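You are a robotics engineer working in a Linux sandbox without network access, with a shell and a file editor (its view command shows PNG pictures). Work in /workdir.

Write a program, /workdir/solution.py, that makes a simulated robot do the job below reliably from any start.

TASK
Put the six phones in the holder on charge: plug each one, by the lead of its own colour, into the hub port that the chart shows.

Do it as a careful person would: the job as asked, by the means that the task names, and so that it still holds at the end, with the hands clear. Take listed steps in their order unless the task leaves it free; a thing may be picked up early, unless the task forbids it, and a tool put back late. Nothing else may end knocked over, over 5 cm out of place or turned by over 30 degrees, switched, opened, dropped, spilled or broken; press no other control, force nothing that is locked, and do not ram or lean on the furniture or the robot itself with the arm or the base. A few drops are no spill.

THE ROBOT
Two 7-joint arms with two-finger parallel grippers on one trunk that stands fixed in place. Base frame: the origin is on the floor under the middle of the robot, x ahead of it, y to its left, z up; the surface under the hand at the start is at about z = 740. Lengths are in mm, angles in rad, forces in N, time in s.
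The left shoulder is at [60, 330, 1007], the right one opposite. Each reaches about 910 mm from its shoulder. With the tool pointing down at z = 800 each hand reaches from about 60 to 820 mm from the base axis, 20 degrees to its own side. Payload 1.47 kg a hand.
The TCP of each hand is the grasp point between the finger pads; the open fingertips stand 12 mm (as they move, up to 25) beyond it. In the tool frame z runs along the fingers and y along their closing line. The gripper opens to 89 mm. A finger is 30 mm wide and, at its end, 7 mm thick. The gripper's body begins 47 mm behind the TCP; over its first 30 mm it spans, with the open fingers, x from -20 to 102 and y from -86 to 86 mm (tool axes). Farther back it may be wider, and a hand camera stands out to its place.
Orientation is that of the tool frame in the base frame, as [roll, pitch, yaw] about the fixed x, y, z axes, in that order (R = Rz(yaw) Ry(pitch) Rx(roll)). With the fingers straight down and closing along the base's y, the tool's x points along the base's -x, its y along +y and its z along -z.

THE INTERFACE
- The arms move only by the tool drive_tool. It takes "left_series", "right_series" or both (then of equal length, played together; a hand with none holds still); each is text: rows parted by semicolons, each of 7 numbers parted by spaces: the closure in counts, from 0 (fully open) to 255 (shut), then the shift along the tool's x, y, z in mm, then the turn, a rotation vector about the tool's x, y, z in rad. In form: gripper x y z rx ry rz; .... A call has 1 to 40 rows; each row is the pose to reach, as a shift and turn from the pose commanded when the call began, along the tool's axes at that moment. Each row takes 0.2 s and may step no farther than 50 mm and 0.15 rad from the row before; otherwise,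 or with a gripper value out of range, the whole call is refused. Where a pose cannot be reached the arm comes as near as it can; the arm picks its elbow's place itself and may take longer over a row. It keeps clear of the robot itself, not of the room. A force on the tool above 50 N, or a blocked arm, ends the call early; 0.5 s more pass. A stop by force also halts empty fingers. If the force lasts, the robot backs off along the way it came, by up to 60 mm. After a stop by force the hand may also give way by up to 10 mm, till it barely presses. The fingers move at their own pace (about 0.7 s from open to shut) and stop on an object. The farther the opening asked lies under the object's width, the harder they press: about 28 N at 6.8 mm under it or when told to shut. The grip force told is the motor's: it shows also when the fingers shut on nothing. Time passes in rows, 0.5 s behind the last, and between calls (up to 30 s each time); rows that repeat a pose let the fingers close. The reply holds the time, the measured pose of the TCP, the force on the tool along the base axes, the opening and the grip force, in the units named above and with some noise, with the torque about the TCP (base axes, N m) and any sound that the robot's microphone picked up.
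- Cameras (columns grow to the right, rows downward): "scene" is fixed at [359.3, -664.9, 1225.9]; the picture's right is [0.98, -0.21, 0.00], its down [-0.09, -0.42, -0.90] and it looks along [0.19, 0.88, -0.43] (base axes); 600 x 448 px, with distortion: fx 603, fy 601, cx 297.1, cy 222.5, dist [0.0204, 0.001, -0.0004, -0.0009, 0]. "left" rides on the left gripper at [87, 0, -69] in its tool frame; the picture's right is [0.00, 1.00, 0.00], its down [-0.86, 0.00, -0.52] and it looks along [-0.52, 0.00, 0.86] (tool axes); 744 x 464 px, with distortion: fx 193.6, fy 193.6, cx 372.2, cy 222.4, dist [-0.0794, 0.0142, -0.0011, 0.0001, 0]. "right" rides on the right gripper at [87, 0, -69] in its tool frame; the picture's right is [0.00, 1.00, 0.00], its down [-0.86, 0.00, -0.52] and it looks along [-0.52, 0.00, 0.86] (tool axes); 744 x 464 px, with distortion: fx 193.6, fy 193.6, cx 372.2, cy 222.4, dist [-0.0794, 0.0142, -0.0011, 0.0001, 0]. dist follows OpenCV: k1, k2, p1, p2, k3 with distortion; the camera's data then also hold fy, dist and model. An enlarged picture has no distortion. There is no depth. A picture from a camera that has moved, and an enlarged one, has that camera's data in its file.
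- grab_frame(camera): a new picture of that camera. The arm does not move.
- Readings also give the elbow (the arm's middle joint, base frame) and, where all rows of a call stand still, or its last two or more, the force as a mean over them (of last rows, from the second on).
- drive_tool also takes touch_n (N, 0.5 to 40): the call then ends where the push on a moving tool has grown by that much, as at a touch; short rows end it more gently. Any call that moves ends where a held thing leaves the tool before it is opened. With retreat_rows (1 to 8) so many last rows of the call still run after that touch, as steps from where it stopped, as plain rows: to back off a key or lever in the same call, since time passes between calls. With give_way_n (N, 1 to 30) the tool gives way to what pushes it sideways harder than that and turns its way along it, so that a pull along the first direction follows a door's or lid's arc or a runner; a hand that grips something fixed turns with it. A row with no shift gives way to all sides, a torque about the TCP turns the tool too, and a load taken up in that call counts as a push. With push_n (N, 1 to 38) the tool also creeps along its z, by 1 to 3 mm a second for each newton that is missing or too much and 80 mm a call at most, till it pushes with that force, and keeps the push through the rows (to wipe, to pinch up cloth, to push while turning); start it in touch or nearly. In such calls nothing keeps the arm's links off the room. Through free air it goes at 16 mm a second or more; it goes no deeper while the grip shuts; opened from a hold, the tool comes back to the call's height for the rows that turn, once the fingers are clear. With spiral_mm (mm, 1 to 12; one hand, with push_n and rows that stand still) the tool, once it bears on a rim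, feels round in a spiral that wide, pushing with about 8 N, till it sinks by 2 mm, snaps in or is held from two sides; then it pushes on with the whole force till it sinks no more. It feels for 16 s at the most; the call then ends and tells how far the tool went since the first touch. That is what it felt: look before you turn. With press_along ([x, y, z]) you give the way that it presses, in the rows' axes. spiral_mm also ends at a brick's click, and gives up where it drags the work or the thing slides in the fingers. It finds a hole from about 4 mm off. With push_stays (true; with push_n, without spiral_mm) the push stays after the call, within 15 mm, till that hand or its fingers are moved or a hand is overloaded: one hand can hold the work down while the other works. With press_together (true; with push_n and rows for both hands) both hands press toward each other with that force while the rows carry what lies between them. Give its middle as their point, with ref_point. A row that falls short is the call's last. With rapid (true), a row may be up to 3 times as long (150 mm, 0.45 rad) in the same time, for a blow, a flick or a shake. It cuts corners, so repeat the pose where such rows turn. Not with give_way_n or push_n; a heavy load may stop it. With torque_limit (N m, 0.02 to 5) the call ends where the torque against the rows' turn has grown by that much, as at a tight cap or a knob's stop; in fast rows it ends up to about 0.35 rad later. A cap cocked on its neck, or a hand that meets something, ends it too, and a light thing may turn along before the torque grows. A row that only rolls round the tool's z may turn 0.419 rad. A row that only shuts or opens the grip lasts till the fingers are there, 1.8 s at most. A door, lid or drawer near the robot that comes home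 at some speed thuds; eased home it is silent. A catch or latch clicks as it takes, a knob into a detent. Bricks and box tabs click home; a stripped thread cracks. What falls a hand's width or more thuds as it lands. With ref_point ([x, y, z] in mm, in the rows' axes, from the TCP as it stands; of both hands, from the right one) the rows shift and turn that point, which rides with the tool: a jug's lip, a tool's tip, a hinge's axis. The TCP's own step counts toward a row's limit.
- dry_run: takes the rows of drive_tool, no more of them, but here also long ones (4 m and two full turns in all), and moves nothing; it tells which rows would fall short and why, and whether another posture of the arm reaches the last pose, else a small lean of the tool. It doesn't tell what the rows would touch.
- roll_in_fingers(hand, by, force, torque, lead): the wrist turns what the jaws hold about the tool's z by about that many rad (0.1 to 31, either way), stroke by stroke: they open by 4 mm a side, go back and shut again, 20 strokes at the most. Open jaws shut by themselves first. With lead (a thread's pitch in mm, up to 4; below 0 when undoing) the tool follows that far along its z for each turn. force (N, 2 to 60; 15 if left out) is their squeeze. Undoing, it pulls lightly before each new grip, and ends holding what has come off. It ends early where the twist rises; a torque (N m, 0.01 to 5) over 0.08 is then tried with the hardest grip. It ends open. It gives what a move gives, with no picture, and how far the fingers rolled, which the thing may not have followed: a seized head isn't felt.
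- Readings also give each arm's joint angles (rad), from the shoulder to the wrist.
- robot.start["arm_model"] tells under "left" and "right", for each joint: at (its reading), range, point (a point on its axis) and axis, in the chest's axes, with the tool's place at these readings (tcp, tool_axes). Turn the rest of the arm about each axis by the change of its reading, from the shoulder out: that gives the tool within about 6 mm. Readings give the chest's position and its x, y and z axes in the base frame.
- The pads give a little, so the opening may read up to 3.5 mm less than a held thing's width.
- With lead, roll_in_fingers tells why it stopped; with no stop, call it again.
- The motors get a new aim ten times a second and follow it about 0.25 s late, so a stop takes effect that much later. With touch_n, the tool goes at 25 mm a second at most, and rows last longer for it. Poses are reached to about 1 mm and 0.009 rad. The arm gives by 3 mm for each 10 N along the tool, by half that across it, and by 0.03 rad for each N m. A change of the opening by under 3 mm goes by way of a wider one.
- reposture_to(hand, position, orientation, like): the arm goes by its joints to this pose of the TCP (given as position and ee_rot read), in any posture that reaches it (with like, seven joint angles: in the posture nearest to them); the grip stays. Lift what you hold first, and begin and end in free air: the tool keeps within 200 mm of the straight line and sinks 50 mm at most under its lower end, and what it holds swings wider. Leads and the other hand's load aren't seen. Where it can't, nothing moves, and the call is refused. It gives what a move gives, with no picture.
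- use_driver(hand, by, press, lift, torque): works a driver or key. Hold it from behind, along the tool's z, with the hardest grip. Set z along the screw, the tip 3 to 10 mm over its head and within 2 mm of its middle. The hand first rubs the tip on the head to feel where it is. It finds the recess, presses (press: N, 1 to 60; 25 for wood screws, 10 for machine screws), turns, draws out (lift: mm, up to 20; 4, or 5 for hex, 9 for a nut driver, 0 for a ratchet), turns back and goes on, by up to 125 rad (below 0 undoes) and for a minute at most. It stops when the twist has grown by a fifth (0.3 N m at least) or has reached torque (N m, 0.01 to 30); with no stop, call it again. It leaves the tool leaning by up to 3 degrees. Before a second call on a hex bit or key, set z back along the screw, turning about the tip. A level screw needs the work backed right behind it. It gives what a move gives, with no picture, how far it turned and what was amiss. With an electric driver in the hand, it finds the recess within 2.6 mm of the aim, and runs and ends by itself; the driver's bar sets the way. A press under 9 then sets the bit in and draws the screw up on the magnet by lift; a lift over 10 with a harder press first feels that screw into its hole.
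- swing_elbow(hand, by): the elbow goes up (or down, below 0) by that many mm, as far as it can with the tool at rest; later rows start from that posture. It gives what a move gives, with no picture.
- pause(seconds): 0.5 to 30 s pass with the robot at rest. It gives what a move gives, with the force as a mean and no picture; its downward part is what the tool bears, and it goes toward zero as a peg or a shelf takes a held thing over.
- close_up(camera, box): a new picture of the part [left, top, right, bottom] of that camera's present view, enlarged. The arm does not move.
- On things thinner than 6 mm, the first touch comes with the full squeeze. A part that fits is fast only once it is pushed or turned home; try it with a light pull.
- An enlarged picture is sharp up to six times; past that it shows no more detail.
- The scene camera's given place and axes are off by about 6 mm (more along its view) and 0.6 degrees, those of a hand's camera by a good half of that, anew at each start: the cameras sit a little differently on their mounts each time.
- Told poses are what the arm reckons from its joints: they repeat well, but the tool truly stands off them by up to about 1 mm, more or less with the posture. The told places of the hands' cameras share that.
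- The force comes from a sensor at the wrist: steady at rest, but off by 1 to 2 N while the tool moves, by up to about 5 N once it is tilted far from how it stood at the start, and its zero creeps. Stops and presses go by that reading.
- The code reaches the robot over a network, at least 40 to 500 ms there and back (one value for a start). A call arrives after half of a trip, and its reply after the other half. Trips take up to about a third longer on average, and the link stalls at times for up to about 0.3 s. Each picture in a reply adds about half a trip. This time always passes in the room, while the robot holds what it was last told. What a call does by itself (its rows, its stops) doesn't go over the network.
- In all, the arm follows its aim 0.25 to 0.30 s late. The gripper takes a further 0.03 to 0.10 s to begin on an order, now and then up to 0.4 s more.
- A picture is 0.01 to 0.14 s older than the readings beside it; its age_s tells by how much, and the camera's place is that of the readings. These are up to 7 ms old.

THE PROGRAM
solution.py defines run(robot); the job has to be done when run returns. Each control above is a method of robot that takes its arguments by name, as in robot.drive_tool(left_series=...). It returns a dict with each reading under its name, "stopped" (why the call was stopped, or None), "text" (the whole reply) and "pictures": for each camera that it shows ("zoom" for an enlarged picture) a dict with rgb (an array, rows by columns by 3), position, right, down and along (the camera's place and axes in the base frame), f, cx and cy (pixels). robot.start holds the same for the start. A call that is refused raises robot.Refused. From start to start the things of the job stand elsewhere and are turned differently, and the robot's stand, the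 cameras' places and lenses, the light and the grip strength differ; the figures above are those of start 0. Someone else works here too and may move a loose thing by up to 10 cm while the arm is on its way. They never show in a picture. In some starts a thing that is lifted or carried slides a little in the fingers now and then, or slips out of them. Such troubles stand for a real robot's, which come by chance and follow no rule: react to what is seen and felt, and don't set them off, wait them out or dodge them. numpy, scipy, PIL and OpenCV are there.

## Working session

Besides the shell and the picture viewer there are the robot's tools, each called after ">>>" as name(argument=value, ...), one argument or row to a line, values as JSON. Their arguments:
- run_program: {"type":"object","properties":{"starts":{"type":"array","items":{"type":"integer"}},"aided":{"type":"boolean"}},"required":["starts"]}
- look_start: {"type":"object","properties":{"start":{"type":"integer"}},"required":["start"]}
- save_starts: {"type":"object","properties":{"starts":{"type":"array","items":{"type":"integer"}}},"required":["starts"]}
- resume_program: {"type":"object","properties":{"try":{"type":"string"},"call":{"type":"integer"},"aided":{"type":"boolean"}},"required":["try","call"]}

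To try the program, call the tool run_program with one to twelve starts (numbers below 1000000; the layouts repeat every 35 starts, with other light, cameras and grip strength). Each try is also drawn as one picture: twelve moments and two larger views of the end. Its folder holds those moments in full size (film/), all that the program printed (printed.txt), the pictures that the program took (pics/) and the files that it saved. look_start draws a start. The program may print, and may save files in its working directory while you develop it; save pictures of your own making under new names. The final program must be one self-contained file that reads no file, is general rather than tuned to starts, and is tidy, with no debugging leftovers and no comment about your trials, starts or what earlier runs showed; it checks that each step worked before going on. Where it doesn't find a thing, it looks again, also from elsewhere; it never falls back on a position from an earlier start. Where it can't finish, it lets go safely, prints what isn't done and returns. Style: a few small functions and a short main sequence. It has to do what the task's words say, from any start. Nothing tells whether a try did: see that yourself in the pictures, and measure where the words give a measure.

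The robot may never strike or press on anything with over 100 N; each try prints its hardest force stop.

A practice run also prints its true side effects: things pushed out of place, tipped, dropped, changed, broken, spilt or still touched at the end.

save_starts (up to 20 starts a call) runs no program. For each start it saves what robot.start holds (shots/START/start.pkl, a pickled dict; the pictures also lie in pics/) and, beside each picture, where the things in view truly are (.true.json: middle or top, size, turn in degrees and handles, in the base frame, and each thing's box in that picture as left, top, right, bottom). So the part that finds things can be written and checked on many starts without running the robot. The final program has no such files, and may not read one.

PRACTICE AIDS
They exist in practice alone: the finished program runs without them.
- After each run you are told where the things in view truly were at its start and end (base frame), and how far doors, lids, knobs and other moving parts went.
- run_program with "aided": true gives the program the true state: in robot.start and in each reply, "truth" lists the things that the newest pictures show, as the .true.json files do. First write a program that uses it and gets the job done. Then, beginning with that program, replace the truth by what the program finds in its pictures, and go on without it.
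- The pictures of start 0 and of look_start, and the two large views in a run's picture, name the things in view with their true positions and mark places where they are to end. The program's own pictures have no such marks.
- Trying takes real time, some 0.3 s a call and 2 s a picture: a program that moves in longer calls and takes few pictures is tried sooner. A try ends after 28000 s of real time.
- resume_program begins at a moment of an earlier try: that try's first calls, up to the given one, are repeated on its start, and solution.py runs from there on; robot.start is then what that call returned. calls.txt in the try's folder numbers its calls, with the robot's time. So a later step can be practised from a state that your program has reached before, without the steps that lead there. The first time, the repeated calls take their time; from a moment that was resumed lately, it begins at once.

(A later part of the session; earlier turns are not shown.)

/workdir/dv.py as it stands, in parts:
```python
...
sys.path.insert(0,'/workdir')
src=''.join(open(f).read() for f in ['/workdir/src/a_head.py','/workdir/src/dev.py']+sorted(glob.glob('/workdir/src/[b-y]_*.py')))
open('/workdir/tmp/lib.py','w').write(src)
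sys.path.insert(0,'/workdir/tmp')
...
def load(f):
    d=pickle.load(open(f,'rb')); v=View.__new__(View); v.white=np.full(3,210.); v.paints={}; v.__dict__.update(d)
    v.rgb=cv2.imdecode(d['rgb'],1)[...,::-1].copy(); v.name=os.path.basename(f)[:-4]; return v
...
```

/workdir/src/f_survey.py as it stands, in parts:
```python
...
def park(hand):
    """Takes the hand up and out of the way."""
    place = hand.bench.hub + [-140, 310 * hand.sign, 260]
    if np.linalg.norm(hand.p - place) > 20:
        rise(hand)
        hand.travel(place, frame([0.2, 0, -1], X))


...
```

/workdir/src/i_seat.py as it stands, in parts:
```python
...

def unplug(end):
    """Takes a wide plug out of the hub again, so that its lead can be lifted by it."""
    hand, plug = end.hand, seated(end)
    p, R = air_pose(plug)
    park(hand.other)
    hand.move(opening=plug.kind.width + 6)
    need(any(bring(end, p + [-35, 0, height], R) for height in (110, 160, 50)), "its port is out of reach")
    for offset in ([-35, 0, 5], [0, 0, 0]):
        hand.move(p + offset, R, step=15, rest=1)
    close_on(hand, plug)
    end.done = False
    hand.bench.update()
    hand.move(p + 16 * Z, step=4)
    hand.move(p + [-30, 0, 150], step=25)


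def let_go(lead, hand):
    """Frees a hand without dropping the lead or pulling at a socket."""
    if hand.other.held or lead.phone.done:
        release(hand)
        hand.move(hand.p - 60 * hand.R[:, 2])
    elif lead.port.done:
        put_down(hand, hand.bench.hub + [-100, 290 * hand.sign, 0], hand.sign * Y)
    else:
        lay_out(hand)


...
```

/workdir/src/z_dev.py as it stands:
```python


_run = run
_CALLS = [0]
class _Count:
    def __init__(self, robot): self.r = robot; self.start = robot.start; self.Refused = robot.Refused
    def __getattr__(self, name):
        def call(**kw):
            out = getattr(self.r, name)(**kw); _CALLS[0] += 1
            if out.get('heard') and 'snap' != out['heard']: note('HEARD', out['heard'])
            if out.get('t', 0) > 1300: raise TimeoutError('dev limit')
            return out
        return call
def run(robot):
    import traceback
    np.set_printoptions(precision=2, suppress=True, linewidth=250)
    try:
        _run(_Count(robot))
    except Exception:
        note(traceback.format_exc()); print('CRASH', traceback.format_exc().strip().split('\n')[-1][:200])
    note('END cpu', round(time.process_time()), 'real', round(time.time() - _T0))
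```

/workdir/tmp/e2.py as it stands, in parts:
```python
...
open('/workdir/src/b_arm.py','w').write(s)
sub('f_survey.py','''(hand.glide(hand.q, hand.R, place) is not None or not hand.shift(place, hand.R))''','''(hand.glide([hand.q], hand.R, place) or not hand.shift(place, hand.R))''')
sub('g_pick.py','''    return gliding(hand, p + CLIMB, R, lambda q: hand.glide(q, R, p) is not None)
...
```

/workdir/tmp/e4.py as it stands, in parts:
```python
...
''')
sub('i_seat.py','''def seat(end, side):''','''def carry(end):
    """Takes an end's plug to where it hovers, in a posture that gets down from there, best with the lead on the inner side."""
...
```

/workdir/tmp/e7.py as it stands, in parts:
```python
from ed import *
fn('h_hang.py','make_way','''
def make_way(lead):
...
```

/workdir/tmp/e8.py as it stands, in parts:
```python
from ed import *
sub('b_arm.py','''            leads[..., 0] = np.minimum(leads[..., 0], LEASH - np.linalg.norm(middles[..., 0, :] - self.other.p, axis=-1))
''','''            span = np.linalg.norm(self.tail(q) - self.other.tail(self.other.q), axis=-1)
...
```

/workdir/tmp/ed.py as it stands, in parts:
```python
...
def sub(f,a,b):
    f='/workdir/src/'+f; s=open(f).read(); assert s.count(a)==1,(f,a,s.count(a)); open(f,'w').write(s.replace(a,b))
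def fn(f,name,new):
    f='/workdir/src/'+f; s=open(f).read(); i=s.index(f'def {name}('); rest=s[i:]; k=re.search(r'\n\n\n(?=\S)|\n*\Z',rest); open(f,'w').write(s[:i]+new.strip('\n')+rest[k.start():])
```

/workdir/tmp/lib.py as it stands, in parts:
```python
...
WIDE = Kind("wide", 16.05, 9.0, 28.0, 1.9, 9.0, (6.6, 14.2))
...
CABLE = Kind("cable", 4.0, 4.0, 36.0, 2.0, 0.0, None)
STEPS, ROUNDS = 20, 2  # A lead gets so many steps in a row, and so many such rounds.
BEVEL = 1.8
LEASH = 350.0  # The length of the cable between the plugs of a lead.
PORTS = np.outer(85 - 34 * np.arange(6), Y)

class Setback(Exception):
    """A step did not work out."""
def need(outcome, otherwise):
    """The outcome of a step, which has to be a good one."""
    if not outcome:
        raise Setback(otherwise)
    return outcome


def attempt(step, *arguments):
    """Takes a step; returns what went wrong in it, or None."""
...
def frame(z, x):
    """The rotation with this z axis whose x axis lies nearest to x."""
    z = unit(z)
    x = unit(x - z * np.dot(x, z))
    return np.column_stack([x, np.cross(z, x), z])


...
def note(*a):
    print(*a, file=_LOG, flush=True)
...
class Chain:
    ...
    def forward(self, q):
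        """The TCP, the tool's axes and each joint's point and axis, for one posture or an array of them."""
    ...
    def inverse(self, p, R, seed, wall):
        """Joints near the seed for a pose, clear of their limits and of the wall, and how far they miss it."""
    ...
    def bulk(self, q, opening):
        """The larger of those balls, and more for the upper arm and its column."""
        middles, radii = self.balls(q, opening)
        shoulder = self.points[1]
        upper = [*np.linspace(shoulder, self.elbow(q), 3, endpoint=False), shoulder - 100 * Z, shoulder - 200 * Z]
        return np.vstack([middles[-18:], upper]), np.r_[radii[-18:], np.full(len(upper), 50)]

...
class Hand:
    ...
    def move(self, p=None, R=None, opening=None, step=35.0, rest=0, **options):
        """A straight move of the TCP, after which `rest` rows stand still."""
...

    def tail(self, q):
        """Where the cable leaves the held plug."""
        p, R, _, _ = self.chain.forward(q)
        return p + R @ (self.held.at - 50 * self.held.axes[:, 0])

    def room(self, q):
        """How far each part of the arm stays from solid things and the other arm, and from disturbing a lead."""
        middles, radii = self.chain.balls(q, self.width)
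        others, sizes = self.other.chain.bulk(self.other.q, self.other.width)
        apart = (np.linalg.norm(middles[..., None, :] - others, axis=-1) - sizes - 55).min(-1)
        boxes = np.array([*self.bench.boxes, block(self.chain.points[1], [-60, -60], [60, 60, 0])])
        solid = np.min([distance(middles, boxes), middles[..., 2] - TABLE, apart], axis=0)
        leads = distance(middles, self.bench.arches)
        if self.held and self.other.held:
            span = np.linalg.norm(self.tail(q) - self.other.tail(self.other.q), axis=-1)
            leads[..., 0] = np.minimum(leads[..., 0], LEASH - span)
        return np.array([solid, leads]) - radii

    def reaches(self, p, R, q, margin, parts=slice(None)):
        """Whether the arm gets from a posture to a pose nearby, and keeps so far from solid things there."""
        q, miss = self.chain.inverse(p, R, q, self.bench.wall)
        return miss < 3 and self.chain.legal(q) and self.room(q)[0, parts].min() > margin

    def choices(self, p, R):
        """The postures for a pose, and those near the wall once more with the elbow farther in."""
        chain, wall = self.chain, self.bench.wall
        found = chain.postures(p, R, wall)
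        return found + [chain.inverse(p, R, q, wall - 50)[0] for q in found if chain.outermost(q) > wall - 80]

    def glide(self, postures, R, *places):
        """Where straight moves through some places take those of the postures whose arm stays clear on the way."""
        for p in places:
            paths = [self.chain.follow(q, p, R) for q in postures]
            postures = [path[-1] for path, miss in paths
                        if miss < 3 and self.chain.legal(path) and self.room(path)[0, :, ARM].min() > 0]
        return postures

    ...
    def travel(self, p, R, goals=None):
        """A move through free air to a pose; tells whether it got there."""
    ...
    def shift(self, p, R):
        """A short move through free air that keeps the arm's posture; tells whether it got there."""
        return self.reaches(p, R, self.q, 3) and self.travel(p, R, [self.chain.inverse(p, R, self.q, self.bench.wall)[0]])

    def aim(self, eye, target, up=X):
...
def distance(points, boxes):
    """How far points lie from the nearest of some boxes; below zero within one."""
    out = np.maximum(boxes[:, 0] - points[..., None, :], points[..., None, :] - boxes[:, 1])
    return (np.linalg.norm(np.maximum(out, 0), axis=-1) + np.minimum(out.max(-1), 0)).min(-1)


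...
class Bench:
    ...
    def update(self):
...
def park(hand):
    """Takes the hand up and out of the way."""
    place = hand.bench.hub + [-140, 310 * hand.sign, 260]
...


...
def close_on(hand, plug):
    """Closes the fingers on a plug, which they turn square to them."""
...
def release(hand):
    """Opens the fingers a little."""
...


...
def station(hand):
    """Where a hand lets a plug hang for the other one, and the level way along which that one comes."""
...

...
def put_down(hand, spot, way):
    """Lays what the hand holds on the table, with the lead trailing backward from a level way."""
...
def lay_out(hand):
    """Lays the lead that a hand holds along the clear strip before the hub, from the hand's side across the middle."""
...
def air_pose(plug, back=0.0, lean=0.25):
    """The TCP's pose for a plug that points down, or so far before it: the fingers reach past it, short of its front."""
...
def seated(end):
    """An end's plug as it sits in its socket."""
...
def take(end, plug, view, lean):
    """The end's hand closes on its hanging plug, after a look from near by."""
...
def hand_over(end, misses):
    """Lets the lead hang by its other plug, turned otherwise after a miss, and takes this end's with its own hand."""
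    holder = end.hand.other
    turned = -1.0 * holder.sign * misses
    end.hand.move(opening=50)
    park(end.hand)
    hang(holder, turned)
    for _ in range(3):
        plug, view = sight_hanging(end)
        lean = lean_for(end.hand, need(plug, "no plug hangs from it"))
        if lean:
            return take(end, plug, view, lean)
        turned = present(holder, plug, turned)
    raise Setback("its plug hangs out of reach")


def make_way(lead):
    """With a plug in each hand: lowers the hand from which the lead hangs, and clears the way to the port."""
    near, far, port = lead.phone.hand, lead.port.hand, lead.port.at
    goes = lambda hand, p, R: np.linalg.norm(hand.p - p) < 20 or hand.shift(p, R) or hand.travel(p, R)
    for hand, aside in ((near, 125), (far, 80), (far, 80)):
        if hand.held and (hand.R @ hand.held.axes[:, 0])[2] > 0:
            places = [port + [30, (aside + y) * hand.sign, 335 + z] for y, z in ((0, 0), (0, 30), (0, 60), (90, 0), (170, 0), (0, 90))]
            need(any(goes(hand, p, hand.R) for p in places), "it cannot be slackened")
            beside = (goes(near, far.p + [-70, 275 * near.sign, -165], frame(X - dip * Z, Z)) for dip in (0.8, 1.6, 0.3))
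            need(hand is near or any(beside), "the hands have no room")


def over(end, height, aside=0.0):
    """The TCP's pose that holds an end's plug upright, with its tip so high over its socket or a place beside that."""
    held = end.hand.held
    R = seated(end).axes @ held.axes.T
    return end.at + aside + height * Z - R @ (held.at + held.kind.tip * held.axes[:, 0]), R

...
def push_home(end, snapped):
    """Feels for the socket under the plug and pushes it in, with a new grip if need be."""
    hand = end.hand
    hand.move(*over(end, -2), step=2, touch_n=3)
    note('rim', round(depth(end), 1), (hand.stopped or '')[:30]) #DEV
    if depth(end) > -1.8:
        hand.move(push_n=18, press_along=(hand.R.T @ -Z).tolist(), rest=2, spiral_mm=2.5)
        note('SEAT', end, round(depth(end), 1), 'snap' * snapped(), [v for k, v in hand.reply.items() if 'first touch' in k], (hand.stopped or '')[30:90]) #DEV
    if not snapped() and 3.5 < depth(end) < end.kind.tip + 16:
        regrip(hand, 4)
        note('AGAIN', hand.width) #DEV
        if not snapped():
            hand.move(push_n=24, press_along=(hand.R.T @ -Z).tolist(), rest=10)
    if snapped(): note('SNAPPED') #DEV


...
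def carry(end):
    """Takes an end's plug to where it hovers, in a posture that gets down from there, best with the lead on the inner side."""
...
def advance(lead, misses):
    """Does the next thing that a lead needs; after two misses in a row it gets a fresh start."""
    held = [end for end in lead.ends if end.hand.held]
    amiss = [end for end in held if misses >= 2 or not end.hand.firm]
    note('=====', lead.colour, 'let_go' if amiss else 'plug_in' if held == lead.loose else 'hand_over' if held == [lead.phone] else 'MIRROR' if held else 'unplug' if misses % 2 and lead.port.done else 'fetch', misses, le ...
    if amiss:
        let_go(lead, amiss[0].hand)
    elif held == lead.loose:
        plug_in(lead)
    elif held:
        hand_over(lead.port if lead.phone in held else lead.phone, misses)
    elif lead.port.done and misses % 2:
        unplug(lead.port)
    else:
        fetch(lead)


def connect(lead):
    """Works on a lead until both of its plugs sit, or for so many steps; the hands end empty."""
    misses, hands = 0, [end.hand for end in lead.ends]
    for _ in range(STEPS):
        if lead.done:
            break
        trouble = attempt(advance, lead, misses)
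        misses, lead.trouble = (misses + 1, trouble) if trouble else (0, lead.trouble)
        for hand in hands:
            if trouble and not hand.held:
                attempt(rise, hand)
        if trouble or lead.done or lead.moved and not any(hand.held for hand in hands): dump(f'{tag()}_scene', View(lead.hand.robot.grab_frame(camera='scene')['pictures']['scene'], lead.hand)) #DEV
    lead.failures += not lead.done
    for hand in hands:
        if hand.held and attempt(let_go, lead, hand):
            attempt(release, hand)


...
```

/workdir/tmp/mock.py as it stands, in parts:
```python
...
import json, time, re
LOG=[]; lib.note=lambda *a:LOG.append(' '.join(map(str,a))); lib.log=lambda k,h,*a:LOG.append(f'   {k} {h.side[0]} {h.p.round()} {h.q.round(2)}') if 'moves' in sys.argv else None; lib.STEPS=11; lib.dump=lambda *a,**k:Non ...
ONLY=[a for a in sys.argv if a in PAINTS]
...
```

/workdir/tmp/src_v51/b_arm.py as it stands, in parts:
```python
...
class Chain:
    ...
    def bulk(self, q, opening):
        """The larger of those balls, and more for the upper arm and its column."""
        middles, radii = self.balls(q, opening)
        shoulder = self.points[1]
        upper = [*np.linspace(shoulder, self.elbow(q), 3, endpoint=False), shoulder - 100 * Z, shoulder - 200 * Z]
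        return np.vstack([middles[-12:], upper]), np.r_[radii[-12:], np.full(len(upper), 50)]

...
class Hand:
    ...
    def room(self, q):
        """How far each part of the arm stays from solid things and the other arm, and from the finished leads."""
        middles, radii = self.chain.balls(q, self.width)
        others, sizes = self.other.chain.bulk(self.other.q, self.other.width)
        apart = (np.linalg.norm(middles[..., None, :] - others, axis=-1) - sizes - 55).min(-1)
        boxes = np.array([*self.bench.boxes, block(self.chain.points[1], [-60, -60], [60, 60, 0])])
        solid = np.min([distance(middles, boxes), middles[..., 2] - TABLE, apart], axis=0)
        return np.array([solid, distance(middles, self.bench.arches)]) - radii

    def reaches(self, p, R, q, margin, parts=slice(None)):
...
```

```bash
cd /workdir; export PYTHONPATH=$PYTHONPATH:/workdir:/workdir/tmp; (timeout 400 python3 tmp/mock.py 2 red mirror quick log moves > tmp/m1.txt &); timeout 400 python3 tmp/mock.py 14 yellow green white blue mirror quick log moves > tmp/m2.txt; sed -n '/===== blue MIRROR/,$p' tmp/m2.txt | cut -c1-170 | head -70; sed -n '/===== red plug_in/,$p' tmp/m1.txt | cut -c1-170 | head -24
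```

```text
===== blue MIRROR 0 0.0 call 0
   move l [ 253.  390. 1035.] [ 0.01 -1.24 -0.2   2.7  -0.18  1.48 -0.08]
   repo r [ 293.  -22. 1080.] [ 0.89 -0.45  0.32  2.26 -0.53  1.26 -1.55]
   move r [ 293.  -22. 1260.] [ 0.86 -0.33  0.35  1.67 -0.53  1.68 -1.79]
   move r [ 387. -131. 1260.] [ 0.81 -0.5   0.05  1.86 -0.54  1.48 -2.06]
   repo l [ 266.  338. 1008.] [ 0.1  -0.93  0.2   2.66 -0.22  1.51  0.38]
   repo l [273. 266. 981.] [ 0.39 -0.69  0.43  2.64 -0.36  1.5   0.84]
   repo l [265. 120. 946.] [ 1.17 -0.39  0.32  2.71 -0.88  1.37  1.75]
   repo l [247. -13. 903.] [ 1.67 -0.06 -0.02  2.75 -1.61  1.27  2.67]
   move l [227. -90. 903.] [ 1.69  0.15  0.    2.48 -1.56  1.29  2.61]
pair (array([10.5, -8.4,  4.1]), array([-0.05, -0.46, -0.21]), 0.8, '')
   repo l [ 318. -129.  876.] [ 1.35  0.24 -0.04  2.2  -1.26  0.86  1.93]
near 0.25 [-0.05 -0.46 -0.21] 0.8 
   move l [ 354. -134.  859.] [ 1.31  0.32 -0.08  2.15 -1.32  0.79  1.93]
   move l [ 354. -134.  859.] [ 1.31  0.32 -0.08  2.15 -1.32  0.79  1.93]
width 10.15
===== blue plug_in 0 0.0 call 0
NOTRAVEL right [ 423.   85. 1110.] [-0.78  0.25  0.58  0.2   0.97 -0.15 -0.6   0.   -0.8 ] 0
NOTRAVEL right [ 423.   85. 1140.] [-0.78  0.25  0.58  0.2   0.97 -0.15 -0.6   0.   -0.8 ] 0
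   repo r [ 423.   85. 1170.] [ 1.01  0.1   0.1   1.5  -0.65  1.42 -1.72]
NOROUTE left [ 1.31  0.32 -0.08  2.15 -1.32  0.79  1.93] [-0.41 -0.89 -0.15  2.79 -2.49 -0.52  2.14]
NOROUTE left [ 1.31  0.32 -0.08  2.15 -1.32  0.79  1.93] [-0.79 -0.89  0.01  2.87 -2.14 -0.72  1.72]
NOROUTE left [ 1.31  0.32 -0.08  2.15 -1.32  0.79  1.93] [ 1.74  1.01 -2.76  2.93 -1.83 -1.15  1.43]
NOTRAVEL left [ 353.  360. 1005.] [ 0.62  0.    0.78  0.   -1.    0.    0.78  0.   -0.62] 3
NOROUTE left [ 1.31  0.32 -0.08  2.15 -1.32  0.79  1.93] [ 0.02 -1.19 -0.16  2.95 -0.14  0.82 -0.01]
NOTRAVEL left [ 353.  360. 1005.] [ 0.85  0.    0.53  0.   -1.    0.    0.53  0.   -0.85] 1
NOROUTE left [ 1.31  0.32 -0.08  2.15 -1.32  0.79  1.93] [ 1.52  1.   -2.49  2.62 -2.04 -1.32  1.72]
NOROUTE left [ 1.31  0.32 -0.08  2.15 -1.32  0.79  1.93] [-0.99 -1.42  0.56  2.87  0.98  1.29 -0.89]
NOROUTE left [ 1.31  0.32 -0.08  2.15 -1.32  0.79  1.93] [-0.38 -1.19  0.21  2.94  0.42  0.88 -0.44]
NOTRAVEL left [ 353.  360. 1005.] [ 0.85  0.    0.53  0.   -1.    0.    0.53  0.   -0.85] 4
NOTRAVEL left [ 353.  360. 1005.] [ 0.29  0.    0.96  0.   -1.    0.    0.96  0.   -0.29] 0
SETBACK the hands have no room
===== blue plug_in 1 0.0 call 0
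NOTRAVEL right [ 423.   85. 1110.] [-0.78  0.25  0.58  0.2   0.97 -0.15 -0.6   0.   -0.8 ] 0
NOTRAVEL right [ 423.   85. 1140.] [-0.78  0.25  0.58  0.2   0.97 -0.15 -0.6   0.   -0.8 ] 0
NOROUTE left [ 1.31  0.32 -0.08  2.15 -1.32  0.79  1.93] [-0.41 -0.89 -0.15  2.79 -2.49 -0.52  2.14]
NOROUTE left [ 1.31  0.32 -0.08  2.15 -1.32  0.79  1.93] [-0.79 -0.89  0.01  2.87 -2.14 -0.72  1.72]
NOROUTE left [ 1.31  0.32 -0.08  2.15 -1.32  0.79  1.93] [ 1.74  1.01 -2.76  2.93 -1.83 -1.15  1.43]
NOTRAVEL left [ 353.  360. 1005.] [ 0.62  0.    0.78  0.   -1.    0.    0.78  0.   -0.62] 3
NOROUTE left [ 1.31  0.32 -0.08  2.15 -1.32  0.79  1.93] [ 0.02 -1.19 -0.16  2.95 -0.14  0.82 -0.01]
NOTRAVEL left [ 353.  360. 1005.] [ 0.85  0.    0.53  0.   -1.    0.    0.53  0.   -0.85] 1
NOROUTE left [ 1.31  0.32 -0.08  2.15 -1.32  0.79  1.93] [ 1.52  1.   -2.49  2.62 -2.04 -1.32  1.72]
NOROUTE left [ 1.31  0.32 -0.08  2.15 -1.32  0.79  1.93] [-0.99 -1.42  0.56  2.87  0.98  1.29 -0.89]
NOROUTE left [ 1.31  0.32 -0.08  2.15 -1.32  0.79  1.93] [-0.38 -1.19  0.21  2.94  0.42  0.88 -0.44]
NOTRAVEL left [ 353.  360. 1005.] [ 0.85  0.    0.53  0.   -1.    0.    0.53  0.   -0.85] 4
NOTRAVEL left [ 353.  360. 1005.] [ 0.29  0.    0.96  0.   -1.    0.    0.96  0.   -0.29] 0
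SETBACK the hands have no room
===== blue let_go 2 0.0 call 0
   move r [ 423.   85. 1170.] [ 1.01  0.1   0.1   1.5  -0.65  1.42 -1.72]
   move r [ 388.   94. 1218.] [ 1.07  0.13  0.14  1.33 -0.66  1.6  -1.73]
===== blue hand_over 0 0.0 call 0
   move r [ 388.   94. 1218.] [ 1.07  0.13  0.14  1.33 -0.66  1.6  -1.73]
NOTRAVEL right [ 253. -230. 1035.] [ 0.98  0.    0.2   0.   -1.    0.    0.2   0.   -0.98] 0
NOTRAVEL left [ 354.1  -134.03 1080.  ] [-0.74 -0.38  0.55 -0.31  0.92  0.23 -0.6   0.   -0.8 ] 0
NOTRAVEL left [ 366.27   24.51 1080.  ] [-0.74 -0.38  0.55 -0.31  0.92  0.23 -0.6   0.   -0.8 ] 0
NOTRAVEL left [ 375.4   143.42 1080.  ] [-0.74 -0.38  0.55 -0.31  0.92  0.23 -0.6   0.   -0.8 ] 0
NOTRAVEL left [ 384.53  262.32 1080.  ] [-0.74 -0.38  0.55 -0.31  0.92  0.23 -0.6   0.   -0.8 ] 0
SETBACK it cannot be lifted
===== blue hand_over 1 0.0 call 0
   move r [ 388.   94. 1218.] [ 1.07  0.13  0.14  1.33 -0.66  1.6  -1.73]
NOTRAVEL right [ 253. -230. 1035.] [ 0.98  0.    0.2   0.   -1.    0.    0.2   0.   -0.98] 0
NOTRAVEL left [ 354.1  -134.03 1080.  ] [-0.66  0.57  0.49  0.45  0.82 -0.34 -0.6   0.   -0.8 ] 0
NOTRAVEL left [ 364.47    7.35 1080.  ] [-0.66  0.57  0.49  0.45  0.82 -0.34 -0.6   0.   -0.8 ] 0
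NOTRAVEL left [ 372.24  113.38 1080.  ] [-0.66  0.57  0.49  0.45  0.82 -0.34 -0.6   0.   -0.8 ] 0
NOTRAVEL left [ 380.02  219.41 1080.  ] [-0.66  0.57  0.49  0.45  0.82 -0.34 -0.6   0.   -0.8 ] 0
SETBACK it cannot be lifted
===== blue let_go 2 0.0 call 0
NOTRAVEL right [ 253. -230. 1035.] [ 0.98  0.    0.2   0.   -1.    0.    0.2   0.   -0.98] 0
NOTRAVEL left [ 354.1  -134.03 1080.  ] [-0.74 -0.38  0.55 -0.31  0.92  0.23 -0.6   0.   -0.8 ] 0
NOTRAVEL left [ 366.27   24.51 1080.  ] [-0.74 -0.38  0.55 -0.31  0.92  0.23 -0.6   0.   -0.8 ] 0Traceback (most recent call last):
  File "/workdir/tmp/mock.py", line 2, in <module>
    from dv import *
  File "/workdir/dv.py", line 31, in <module>
    KINDS={k.name:k for k in (WIDE,FLAT,ROUND,CABLE)}
                              ^^^^
NameError: name 'WIDE' is not defined
```

```bash
cd /workdir; export PYTHONPATH=$PYTHONPATH:/workdir:/workdir/tmp; cat > tmp/e9.py <<'EOF'
from ed import *
sub('b_arm.py','''        leads = distance(middles, self.bench.arches)
        if self.held and self.other.held:
            span = np.linalg.norm(self.tail(q) - self.other.tail(self.other.q), axis=-1)
            leads[..., 0] = np.minimum(leads[..., 0], LEASH - span)
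        return np.array([solid, leads]) - radii
''','''        return np.array([solid, distance(middles, self.bench.arches)]) - radii
''')
sub('b_arm.py','''and from disturbing a lead."""''','''and from the finished leads."""''')
sub('b_arm.py','''    def tail(self, q):
        """Where the cable leaves the held plug."""
        p, R, _, _ = self.chain.forward(q)
        return p + R @ (self.held.at - 50 * self.held.axes[:, 0])

''','')
sub('b_arm.py','np.vstack([middles[-18:], upper]), np.r_[radii[-18:],','np.vstack([middles[-12:], upper]), np.r_[radii[-12:],')
sub('a_head.py','LEASH = 350.0  # The length of the cable between the plugs of a lead.\n','')
sub('b_arm.py','''        """A short move through free air that keeps the arm's posture; tells whether it got there."""
        return self.reaches(p, R, self.q, 3) and self.travel(p, R, [self.chain.inverse(p, R, self.q, self.bench.wall)[0]])
''','''        """A short move through free air that keeps the arm's posture; tells whether it got there."""
        return self.reaches(p, R, self.q, 3) and self.travel(p, R, [self.chain.inverse(p, R, self.q, self.bench.wall)[0]])
''')
fn('h_hang.py','make_way','''
def make_way(lead):
    """With a plug in each hand: slackens the lead, and leaves room for the wide plug to go to its port."""
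    holder = lead.phone.hand
    gets_to = lambda p: np.linalg.norm(holder.p - p) < 20 or holder.shift(p, holder.R) or holder.travel(p, holder.R)
    need(any(gets_to(lead.port.at + [30, 125 * holder.sign, z]) for z in (335, 365, 395, 425)), "it cannot be slackened")


def hand_down(holder):
    """With a plug in each hand: lays the upper one on the table, as the other hand makes room."""
    taker, (spot, way) = holder.other, station(holder)
    for dip in (0.8, 4):
        need(any(holder.shift(holder.p + [ahead, 0, -100], holder.R) for ahead in (0, 50)), "it cannot be lowered")
        aside = taker.p + [0, 130 * taker.sign, 20], frame(X - dip * Z, Z)
        need(taker.shift(*aside) or taker.travel(*aside), "the hands have no room")
    put_down(holder, spot - 55 * Z, way)
''')
sub('h_hang.py','''        if lean:
            return take(end, plug, view, lean)
''','''        if lean:
            take(end, plug, view, lean)
            holder.firm &= end.kind is WIDE
            return
''')
sub('i_seat.py','''    hand = end.hand
    if hand.other.held:
        make_way(lead)
    else:
        park(hand.other)
    need(hand.firm and carry(end), "its socket is out of reach")
    make_way(lead)
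''','''    hand = end.hand
    clear = lambda: make_way(lead) if hand.other.held else park(hand.other)
    clear()
    need(hand.firm and carry(end), "its socket is out of reach")
    clear()
''')
fn('i_seat.py','let_go','''
def let_go(lead, hand, misses):
    """Frees a hand without dropping the lead or pulling at a socket."""
    if hand.other.held and hand.p[2] > hand.other.p[2] + 250 and misses % 2 == 0:
        hand_down(hand)
    elif hand.other.held or lead.phone.done:
        release(hand)
        hand.move(hand.p - 60 * hand.R[:, 2])
    elif lead.port.done:
        put_down(hand, hand.bench.hub + [-100, 290 * hand.sign, 0], hand.sign * Y)
    else:
        lay_out(hand)
''')
sub('i_seat.py','let_go(lead, amiss[0].hand)','let_go(lead, amiss[0].hand, misses)')
sub('i_seat.py','attempt(let_go, lead, hand)','attempt(let_go, lead, hand, 0)')
EOF
python3 tmp/e9.py; sed -i "s#open('/workdir/tmp/lib.py','w').write(src)#os.path.exists('/workdir/tmp/lib.py') and open('/workdir/tmp/lib.py').read()==src or open('/workdir/tmp/lib.py','w').write(src)#" dv.py; python3 -c "import dv"; sed -i 's/lib.STEPS=11/lib.STEPS=13/' tmp/mock.py
(timeout 570 python3 tmp/mock.py 14 10 mirror quick > tmp/m1.txt 2>&1 &) ; timeout 570 python3 tmp/mock.py 26 0 mirror quick > tmp/m2.txt 2>&1; sleep 8; cat tmp/m1.txt tmp/m2.txt | cut -c1-300
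```

```text
14 [393.  80.] calls 551
    green gap 53 ['let_go', 'l', 17, 2, False, [367.0, -14.0, 980.0], [361.0, -65.0, 1044.0]] taut 306 out -26 []
    red gap 59  taut 297 out -26 ['SETBACK it cannot be lowered', 'SHORT withdraw']
26 [493. 130.] calls 494
    purple gap 60  taut 340 out -29 ['TAUT left [False, False]']
    red gap 56 ['let_go', 'l', 17, 17, False, [445.0, -23.0, 1004.0], [416.0, -100.0, 1067.0]] taut 290 out -29 []
0 [543. 130.] calls 487
```

```bash
cd /workdir; export PYTHONPATH=$PYTHONPATH:/workdir:/workdir/tmp; cat tmp/m1.txt | tail -3| cut -c1-300; cat > tmp/e10.py <<'EOF'
from ed import *
fn('h_hang.py','hand_down','''
def hand_down(holder):
    """With a plug in each hand: lays the upper one on the table, as the other hand makes room."""
    taker, (spot, way) = holder.other, station(holder)
    for dip in (0.8, 4):
        aside = taker.p + [0, 130 * taker.sign, 20], frame(X - dip * Z, Z)
        if any(holder.shift(holder.p + [x, y * holder.sign, -100], holder.R) for x, y in ((0, 0), (50, 0), (40, 40))):
            taker.shift(*aside) or taker.travel(*aside)
        else: note('SHORT lowering') #DEV
    put_down(holder, spot - 55 * Z, way)
''')
sub('i_seat.py','def let_go(lead, hand, misses):','def let_go(lead, hand):')
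sub('i_seat.py',' + 250 and misses % 2 == 0:',' + 250:')
sub('i_seat.py','let_go(lead, amiss[0].hand, misses)','let_go(lead, amiss[0].hand)')
sub('i_seat.py','attempt(let_go, lead, hand, 0)','attempt(let_go, lead, hand)')
EOF
pkill -f mock.py; python3 tmp/e10.py; python3 -c "import dv"; cat tmp/inject.py;  (timeout 560 python3 tmp/mock.py 14 2 unplug yellow blue purple red > tmp/m1.txt 2>&1 &) ; timeout 560 python3 tmp/mock.py 26 10 14 lay blue purple red > tmp/m2.txt 2>&1; sleep 8; cat tmp/m1.txt tmp/m2.txt | cut -c1-300
```

```text
14 [393.  80.] calls 551
    green gap 53 ['let_go', 'l', 17, 2, False, [367.0, -14.0, 980.0], [361.0, -65.0, 1044.0]] taut 306 out -26 []
    red gap 59  taut 297 out -26 ['SETBACK it cannot be lowered', 'SHORT withdraw']

_MODES = {1282: ('wide', 2), 1284: ('cable', 2), 1348: ('far', 2), 1343: ('down', 3), 1522: ('', 4), 1542: ('', 4), 1431: ('', 4), 1420: ('wide', 2)}
_M = ['', set()]
_search, _sight_held, _survey, _unplug = search, sight_held, survey, unplug
def survey(hands):
    key = round(float(sum(hands[0].robot.start['right_position'])))
    near = min(_MODES, key=lambda k: abs(k - key))
    _M[0], n = _MODES[near] if abs(near - key) < 2 else ('', 6)
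    note('MODE', _M[0], n)
    _survey(hands)
    for lead in hands[0].bench.leads[n:]: lead.failures = ROUNDS
def search(lead):
    found = _search(lead)
    if not lead.moved and _M[0] == 'wide': return [p for p in found if p.kind in (WIDE, CABLE)]
    if not lead.moved and _M[0] == 'cable': return [p for p in found if p.kind is CABLE]
    if _M[0] == 'far' and lead.port.done: return []
    return found
def sight_held(hand):
    if _M[0] in ('far', 'down') and hand.held.kind is not WIDE and hand.held.colour not in _M[1]:
        _M[1].add(hand.held.colour); hand.firm = False
    _sight_held(hand)
14 [393.  80.] calls 410
    yellow gap 67  taut 355 out -21 ['SHORT left 0 unplug[ 1.1  0.2  0.   2.8 -2.   1.3  3. ]', 'SHORT left 0 unplug[ 1.1  0.3  0.   2.7 -2.   1.3  3.1]', 'SHORT left 0 unplug[ 1.2  0.3  0.1  2.8 -1.8  1.3  3.1]', 'TAUT left [False, False]']
    blue FAILED gap 73  taut 284 out -17 ['SETBACK its port is out of reach']
    red FAILED gap 137  taut 289 out -28 ['SETBACK its port is out of reach']
26 [493. 130.] calls 238
10 [543.  30.] calls 251
    blue gap 82  taut 284 out -17 ['NOTRAVEL left [ 602.01  287.06 1080.  ] [-0.76 -0.31  0.57 -0.25  0.95']
14 [393.  80.] calls 263
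    red gap 107  taut 293 out -23 ['SHORT withdraw']
```

```bash
cd /workdir; export PYTHONPATH=$PYTHONPATH:/workdir:/workdir/tmp; pkill -f mock.py; cat > tmp/e11.py <<'EOF'
from ed import *
sub('f_survey.py','place = hand.bench.hub + [-140, 310 * hand.sign, 260]','place = hand.bench.hub * [0, 1, 1] + [400, 310 * hand.sign, 260]')
fn('i_seat.py','unplug','''
def unplug(end):
    """Takes a wide plug out of the hub again, so that its lead can be lifted by it."""
    hand, plug = end.hand, seated(end)
    p, R = air_pose(plug)
    before = p + [-35, 0, 5]
    park(hand.other)
    hand.move(opening=plug.kind.width + 6)
    goals = hand.glide(hand.choices(p, R), R, before)
    need(any(hand.travel(before + z * Z, R, hand.glide(goals, R, before + z * Z)) for z in (100, 150, 50)), "its port is out of reach")
    above = hand.p
    for place in (before, p):
        hand.move(place, R, step=15, rest=1)
    close_on(hand, plug)
    end.done = False
    hand.bench.update()
    hand.move(p + 16 * Z, step=4)
    hand.move(above, step=25)
''')
EOF
python3 tmp/e11.py; python3 -c "import dv"; (timeout 560 python3 tmp/mock.py 14 unplug yellow blue red log moves > tmp/m1.txt 2>&1 &) ; timeout 560 python3 tmp/mock.py 26 0 unplug blue purple red > tmp/m2.txt 2>&1; sleep 8; tail -4 tmp/m1.txt | cut -c1-300; cat tmp/m2.txt | cut -c1-300; grep -m1 -B10 -A4 ^TAUT tmp/m1.txt | cut -c1-200
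```

```text
   repo r [378.  11. 996.] [ 1.03 -0.25  0.01  2.41 -0.95  0.81  1.67]
14 [393.  80.] calls 385
    yellow gap 65  taut 355 out -27 ['TAUT left [False, False]']
    red gap 70  taut 320 out -21 ['SHORT withdraw']
26 [493. 130.] calls 400
0 [543. 130.] calls 429
    red FAILED gap 44 ['plug_in', 'l', 17, 11, True, [447.0, 311.0, 858.0], [433.0, 232.0, 862.0]] taut 301 out -30 []
   repo r [295. 226. 848.] [ 1.54  0.6  -0.05  2.05 -1.89  1.21  2.62]
near 0.25 [0.   0.1  0.06] 0.8 
   move r [332. 242. 852.] [ 1.49  0.64 -0.08  1.97 -1.94  1.14  2.6 ]
   move r [332. 242. 852.] [ 1.49  0.64 -0.08  1.97 -1.94  1.14  2.6 ]
width 13.1
===== yellow let_go 0 0.0 call 0
   repo l [ 365.  238. 1155.] [ 0.05 -0.96 -0.01  2.46  0.43  1.16  2.36]
   repo r [332. 112. 872.] [ 1.34  0.24 -0.05  2.22 -1.26  0.89  2.25]
   repo l [ 365.  238. 1055.] [ 0.05 -1.02  0.01  2.76  0.5   0.94  2.26]
   repo r [332. -18. 892.] [ 1.16 -0.18 -0.23  2.5  -0.37  0.7   1.2 ]
TAUT left [False, False]
TAUT left [False, False]
TAUT left [False, False]
   repo l [ 413.  246. 1016.] [-0.07 -1.    0.54  2.96 -0.53  0.36  1.38]
   repo l [404. 231. 950.] [-0.66 -1.05  0.74  2.95 -1.53 -0.46  0.51]
```

```bash
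cd /workdir; export PYTHONPATH=$PYTHONPATH:/workdir:/workdir/tmp; timeout 300 python3 tmp/mock.py 0 unplug red log moves > tmp/m2.txt 2>&1; grep -E '^=====|SETB|grip' tmp/m2.txt | cut -c1-100; sed -n '/===== red plug_in/,$p' tmp/m2.txt | head -40 | cut -c1-120
```

```text
===== red fetch 0 0.0 call 0
grip left wide Grip(way=1, lean=0.21, roll=0)
===== red let_go 0 0.0 call 0
===== red fetch 0 0.0 call 0
grip left flat Grip(way=1, lean=0.21, roll=0)
===== red hand_over 0 0.0 call 0
===== red plug_in 0 0.0 call 0
===== red plug_in 0 0.0 call 0
SETBACK turned
===== red let_go 1 0.0 call 0
===== red fetch 0 0.0 call 0
SETBACK it lies out of sight or out of reach
===== red unplug 1 0.0 call 0
===== red MIRROR 0 0.0 call 0
===== red let_go 0 0.0 call 0
===== red hand_over 0 0.0 call 0
===== red plug_in 0 0.0 call 0
===== red plug_in 0 0.0 call 0
   repo l [ 573.  306. 1110.] [-0.05 -0.27 -0.01  2.14  0.49  0.78  2.29]
   repo r [473. 255. 883.] [ 1.23  0.79 -0.04  1.69 -2.08  1.16  2.49]
   repo r [503. 181. 892.] [ 1.27  0.66 -0.18  1.75 -1.66  1.01  2.39]
   move r [533. 181. 892.] [ 1.22  0.7  -0.19  1.68 -1.68  0.96  2.37]
   move r [533. 181. 829.] [ 1.22  0.84 -0.19  1.63 -1.71  0.97  2.48]
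socket [0. 0. 0.] 1 
   move r [533. 181. 812.] [ 1.22  0.88 -0.19  1.61 -1.72  0.98  2.5 ]
   move r [533. 181. 805.] [ 1.22  0.9  -0.19  1.61 -1.72  0.98  2.51]
rim 2.0 
   move r [533. 181. 805.] [ 1.22  0.9  -0.19  1.61 -1.72  0.98  2.51]
SEAT the red lead's plug for the hub 2.0 snap [] 
SNAPPED

   move r [533. 181. 805.] [ 1.22  0.9  -0.19  1.61 -1.72  0.98  2.51]
   move r [533. 181. 821.] [ 1.22  0.86 -0.19  1.62 -1.72  0.97  2.49]
   move r [473. 181. 851.] [ 1.31  0.72 -0.16  1.77 -1.66  1.06  2.48]
===== red plug_in 0 0.0 call 0
   move r [473. 181. 915.] [ 1.31  0.58 -0.16  1.81 -1.63  1.06  2.37]
   repo r [438.  -0. 975.] [ 0.98  0.04  0.01  2.11 -0.83  1.07  1.43]
   repo r [ 400. -180. 1035.] [ 0.47 -0.51 -0.    2.37 -0.1   1.1   0.5 ]
OUTWARD the red lead's plug for the phone [-0.05 -0.27 -0.01  2.14  0.49  0.78  2.29] [ 0.07  0.44 -0.03  2.43  0.05 -1.
NOTRAVEL left [654.7  315.   963.17] [ 0.21  0.    0.98  0.   -1.    0.    0.98  0.   -0.21] 0
   repo l [ 638.  312. 1009.] [ 0.07  0.05  0.02  2.48  0.2  -0.45  0.76]
   repo l [655. 315. 963.] [ 0.07  0.44 -0.03  2.43  0.05 -1.09 -0.  ]
   move l [685. 315. 963.] [ 0.07  0.49 -0.03  2.32  0.05 -1.04 -0.  ]
SETBACK turned
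===== red let_go 1 0.0 call 0
   repo l [534. 385. 932.] [-0.06 -0.17 -0.05  2.52 -0.19  0.34 -1.  ]
   repo l [443. 420. 925.] [-0.09 -0.22 -0.03  2.42 -0.31  0.94 -1.5 ]
   move l [443. 420. 785.] [-0.12  0.1  -0.05  2.54 -0.5   0.51 -1.29]
   move l [443. 420. 765.] [-0.11  0.17 -0.06  2.54 -0.55  0.46 -1.25]
   move l [443. 420. 765.] [-0.11  0.17 -0.06  2.54 -0.55  0.46 -1.25]
   move l [443. 420. 915.] [-0.1  -0.21 -0.02  2.44 -0.32  0.91 -1.49]
===== red fetch 0 0.0 call 0
   move l [443. 420. 915.] [-0.1  -0.21 -0.02  2.44 -0.32  0.91 -1.49]
SETBACK it lies out of sight or out of reach
===== red unplug 1 0.0 call 0
   repo l [ 400.  440. 1035.] [-0.36 -0.57  0.    2.42  0.08  1.11 -0.38]
   move r [ 400. -180. 1035.] [ 0.47 -0.51 -0.    2.37 -0.1   1.1   0.5 ]
```

```bash
cd /workdir; export PYTHONPATH=$PYTHONPATH:/workdir:/workdir/tmp; cat > tmp/mkinj.py <<'EOF'
"""python3 tmp/mkinj.py '6:green=mirror,red=' '13:yellow=unplug' ... -> tmp/inject.py"""
import sys,pickle
M={}
for a in sys.argv[1:]:
    st,rest=a.split(':'); s=pickle.load(open(f'/workdir/shots/{st}/start.pkl','rb'))
    M[round(float(sum(s['right_position'])+sum(s['left_position'])),1)]=dict(x.split('=') for x in rest.split(','))
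assert len(M)==len(sys.argv)-1
open('/workdir/tmp/inject.py','w').write(f'''
_MODES = {M}
_M = [{{}}, set()]
_search, _sight_held, _survey, _take, _sight_hanging = search, sight_held, survey, take, sight_hanging
def _once(colour, mode):
    if _M[0].get(colour) == mode and colour not in _M[1]:
        _M[1].add(colour); note('INJECT', mode); return True
def survey(hands):
    s = hands[0].robot.start
    key = float(sum(s['right_position']) + sum(s['left_position']))
    _M[0] = _MODES[min(_MODES, key=lambda k: abs(k - key))]
    note('MODE', _M[0])
    _survey(hands)
    for lead in hands[0].bench.leads:
        if lead.colour not in _M[0]: lead.failures = ROUNDS
def search(lead):
    mode = _M[0].get(lead.colour)
    if mode == 'unplug' and lead.port.done and not lead.tried: lead.tried.append(np.zeros(3)); return []
    if mode in ('mirror', 'lay') and (not lead.moved or mode == 'mirror') and not lead.tried and lead.colour not in _M[1]:
        lead.tried.append(np.zeros(3))
        if lead.moved: _M[1].add(lead.colour)
        ways = [w for w in _search(lead) if w[1].kind is not lead.phone.kind]
        return sorted(ways, key=lambda w: (w[1].kind is CABLE, (w[0] is lead.port) != (mode == 'mirror')))
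    ways = _search(lead)
    if mode == 'cable' and not lead.moved: return [w for w in ways if w[1].kind is CABLE]
    return ways
def sight_held(hand):
    if _once(hand.held.colour, 'unplug' if hand.held.kind is not WIDE else 'slip'):
        hand.firm = False; raise Setback('injected')
    _sight_held(hand)
def take(end, *a):
    _take(end, *a)
    if _once(end.colour, 'small'):
        release(end.hand.other); end.hand.other.move(opening=30); end.hand.other.move(opening=0); raise Setback('injected')
def sight_hanging(end):
    if _once(end.colour, 'drop'):
        release(end.hand.other); end.hand.other.move(opening=30); end.hand.other.move(opening=0); raise Setback('injected')
    return _sight_hanging(end)
''')
print(M)
EOF
python3 tmp/mkinj.py 6:green=mirror,white=mirror,red= 10:yellow=unplug,blue=unplug,red= 11:green=lay,white=lay,purple=lay,red= 13:yellow=cable,blue=cable,purple=cable 15:yellow=slip,green=small,white=small 18:yellow=drop,green=drop,white=drop 27:yellow=mirror,blue=mirror,purple=unplug 30:green=small,white=drop,red=lay; sed -i 's/> 1300:/> 1000:/' src/z_dev.py; ./mk.sh tmp/inject.py; cp -r src tmp/src_v6
```

```text
{2940.8: {'green': 'mirror', 'white': 'mirror', 'red': ''}, 3101.8: {'yellow': 'unplug', 'blue': 'unplug', 'red': ''}, 3114.9: {'green': 'lay', 'white': 'lay', 'purple': 'lay', 'red': ''}, 3139.1: {'yellow': 'cable', 'blue': 'cable', 'purple': 'cable'}, 3150.6: {'yellow': 'slip', 'green': 'small', 'white': 'small'}, 3223.8: {'yellow': 'drop', 'green': 'drop', 'white': 'drop'}, 3099.1: {'yellow': 'mirror', 'blue': 'mirror', 'purple': 'unplug'}, 3267.0: {'green': 'small', 'white': 'drop', 'red': 'lay'}}
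```

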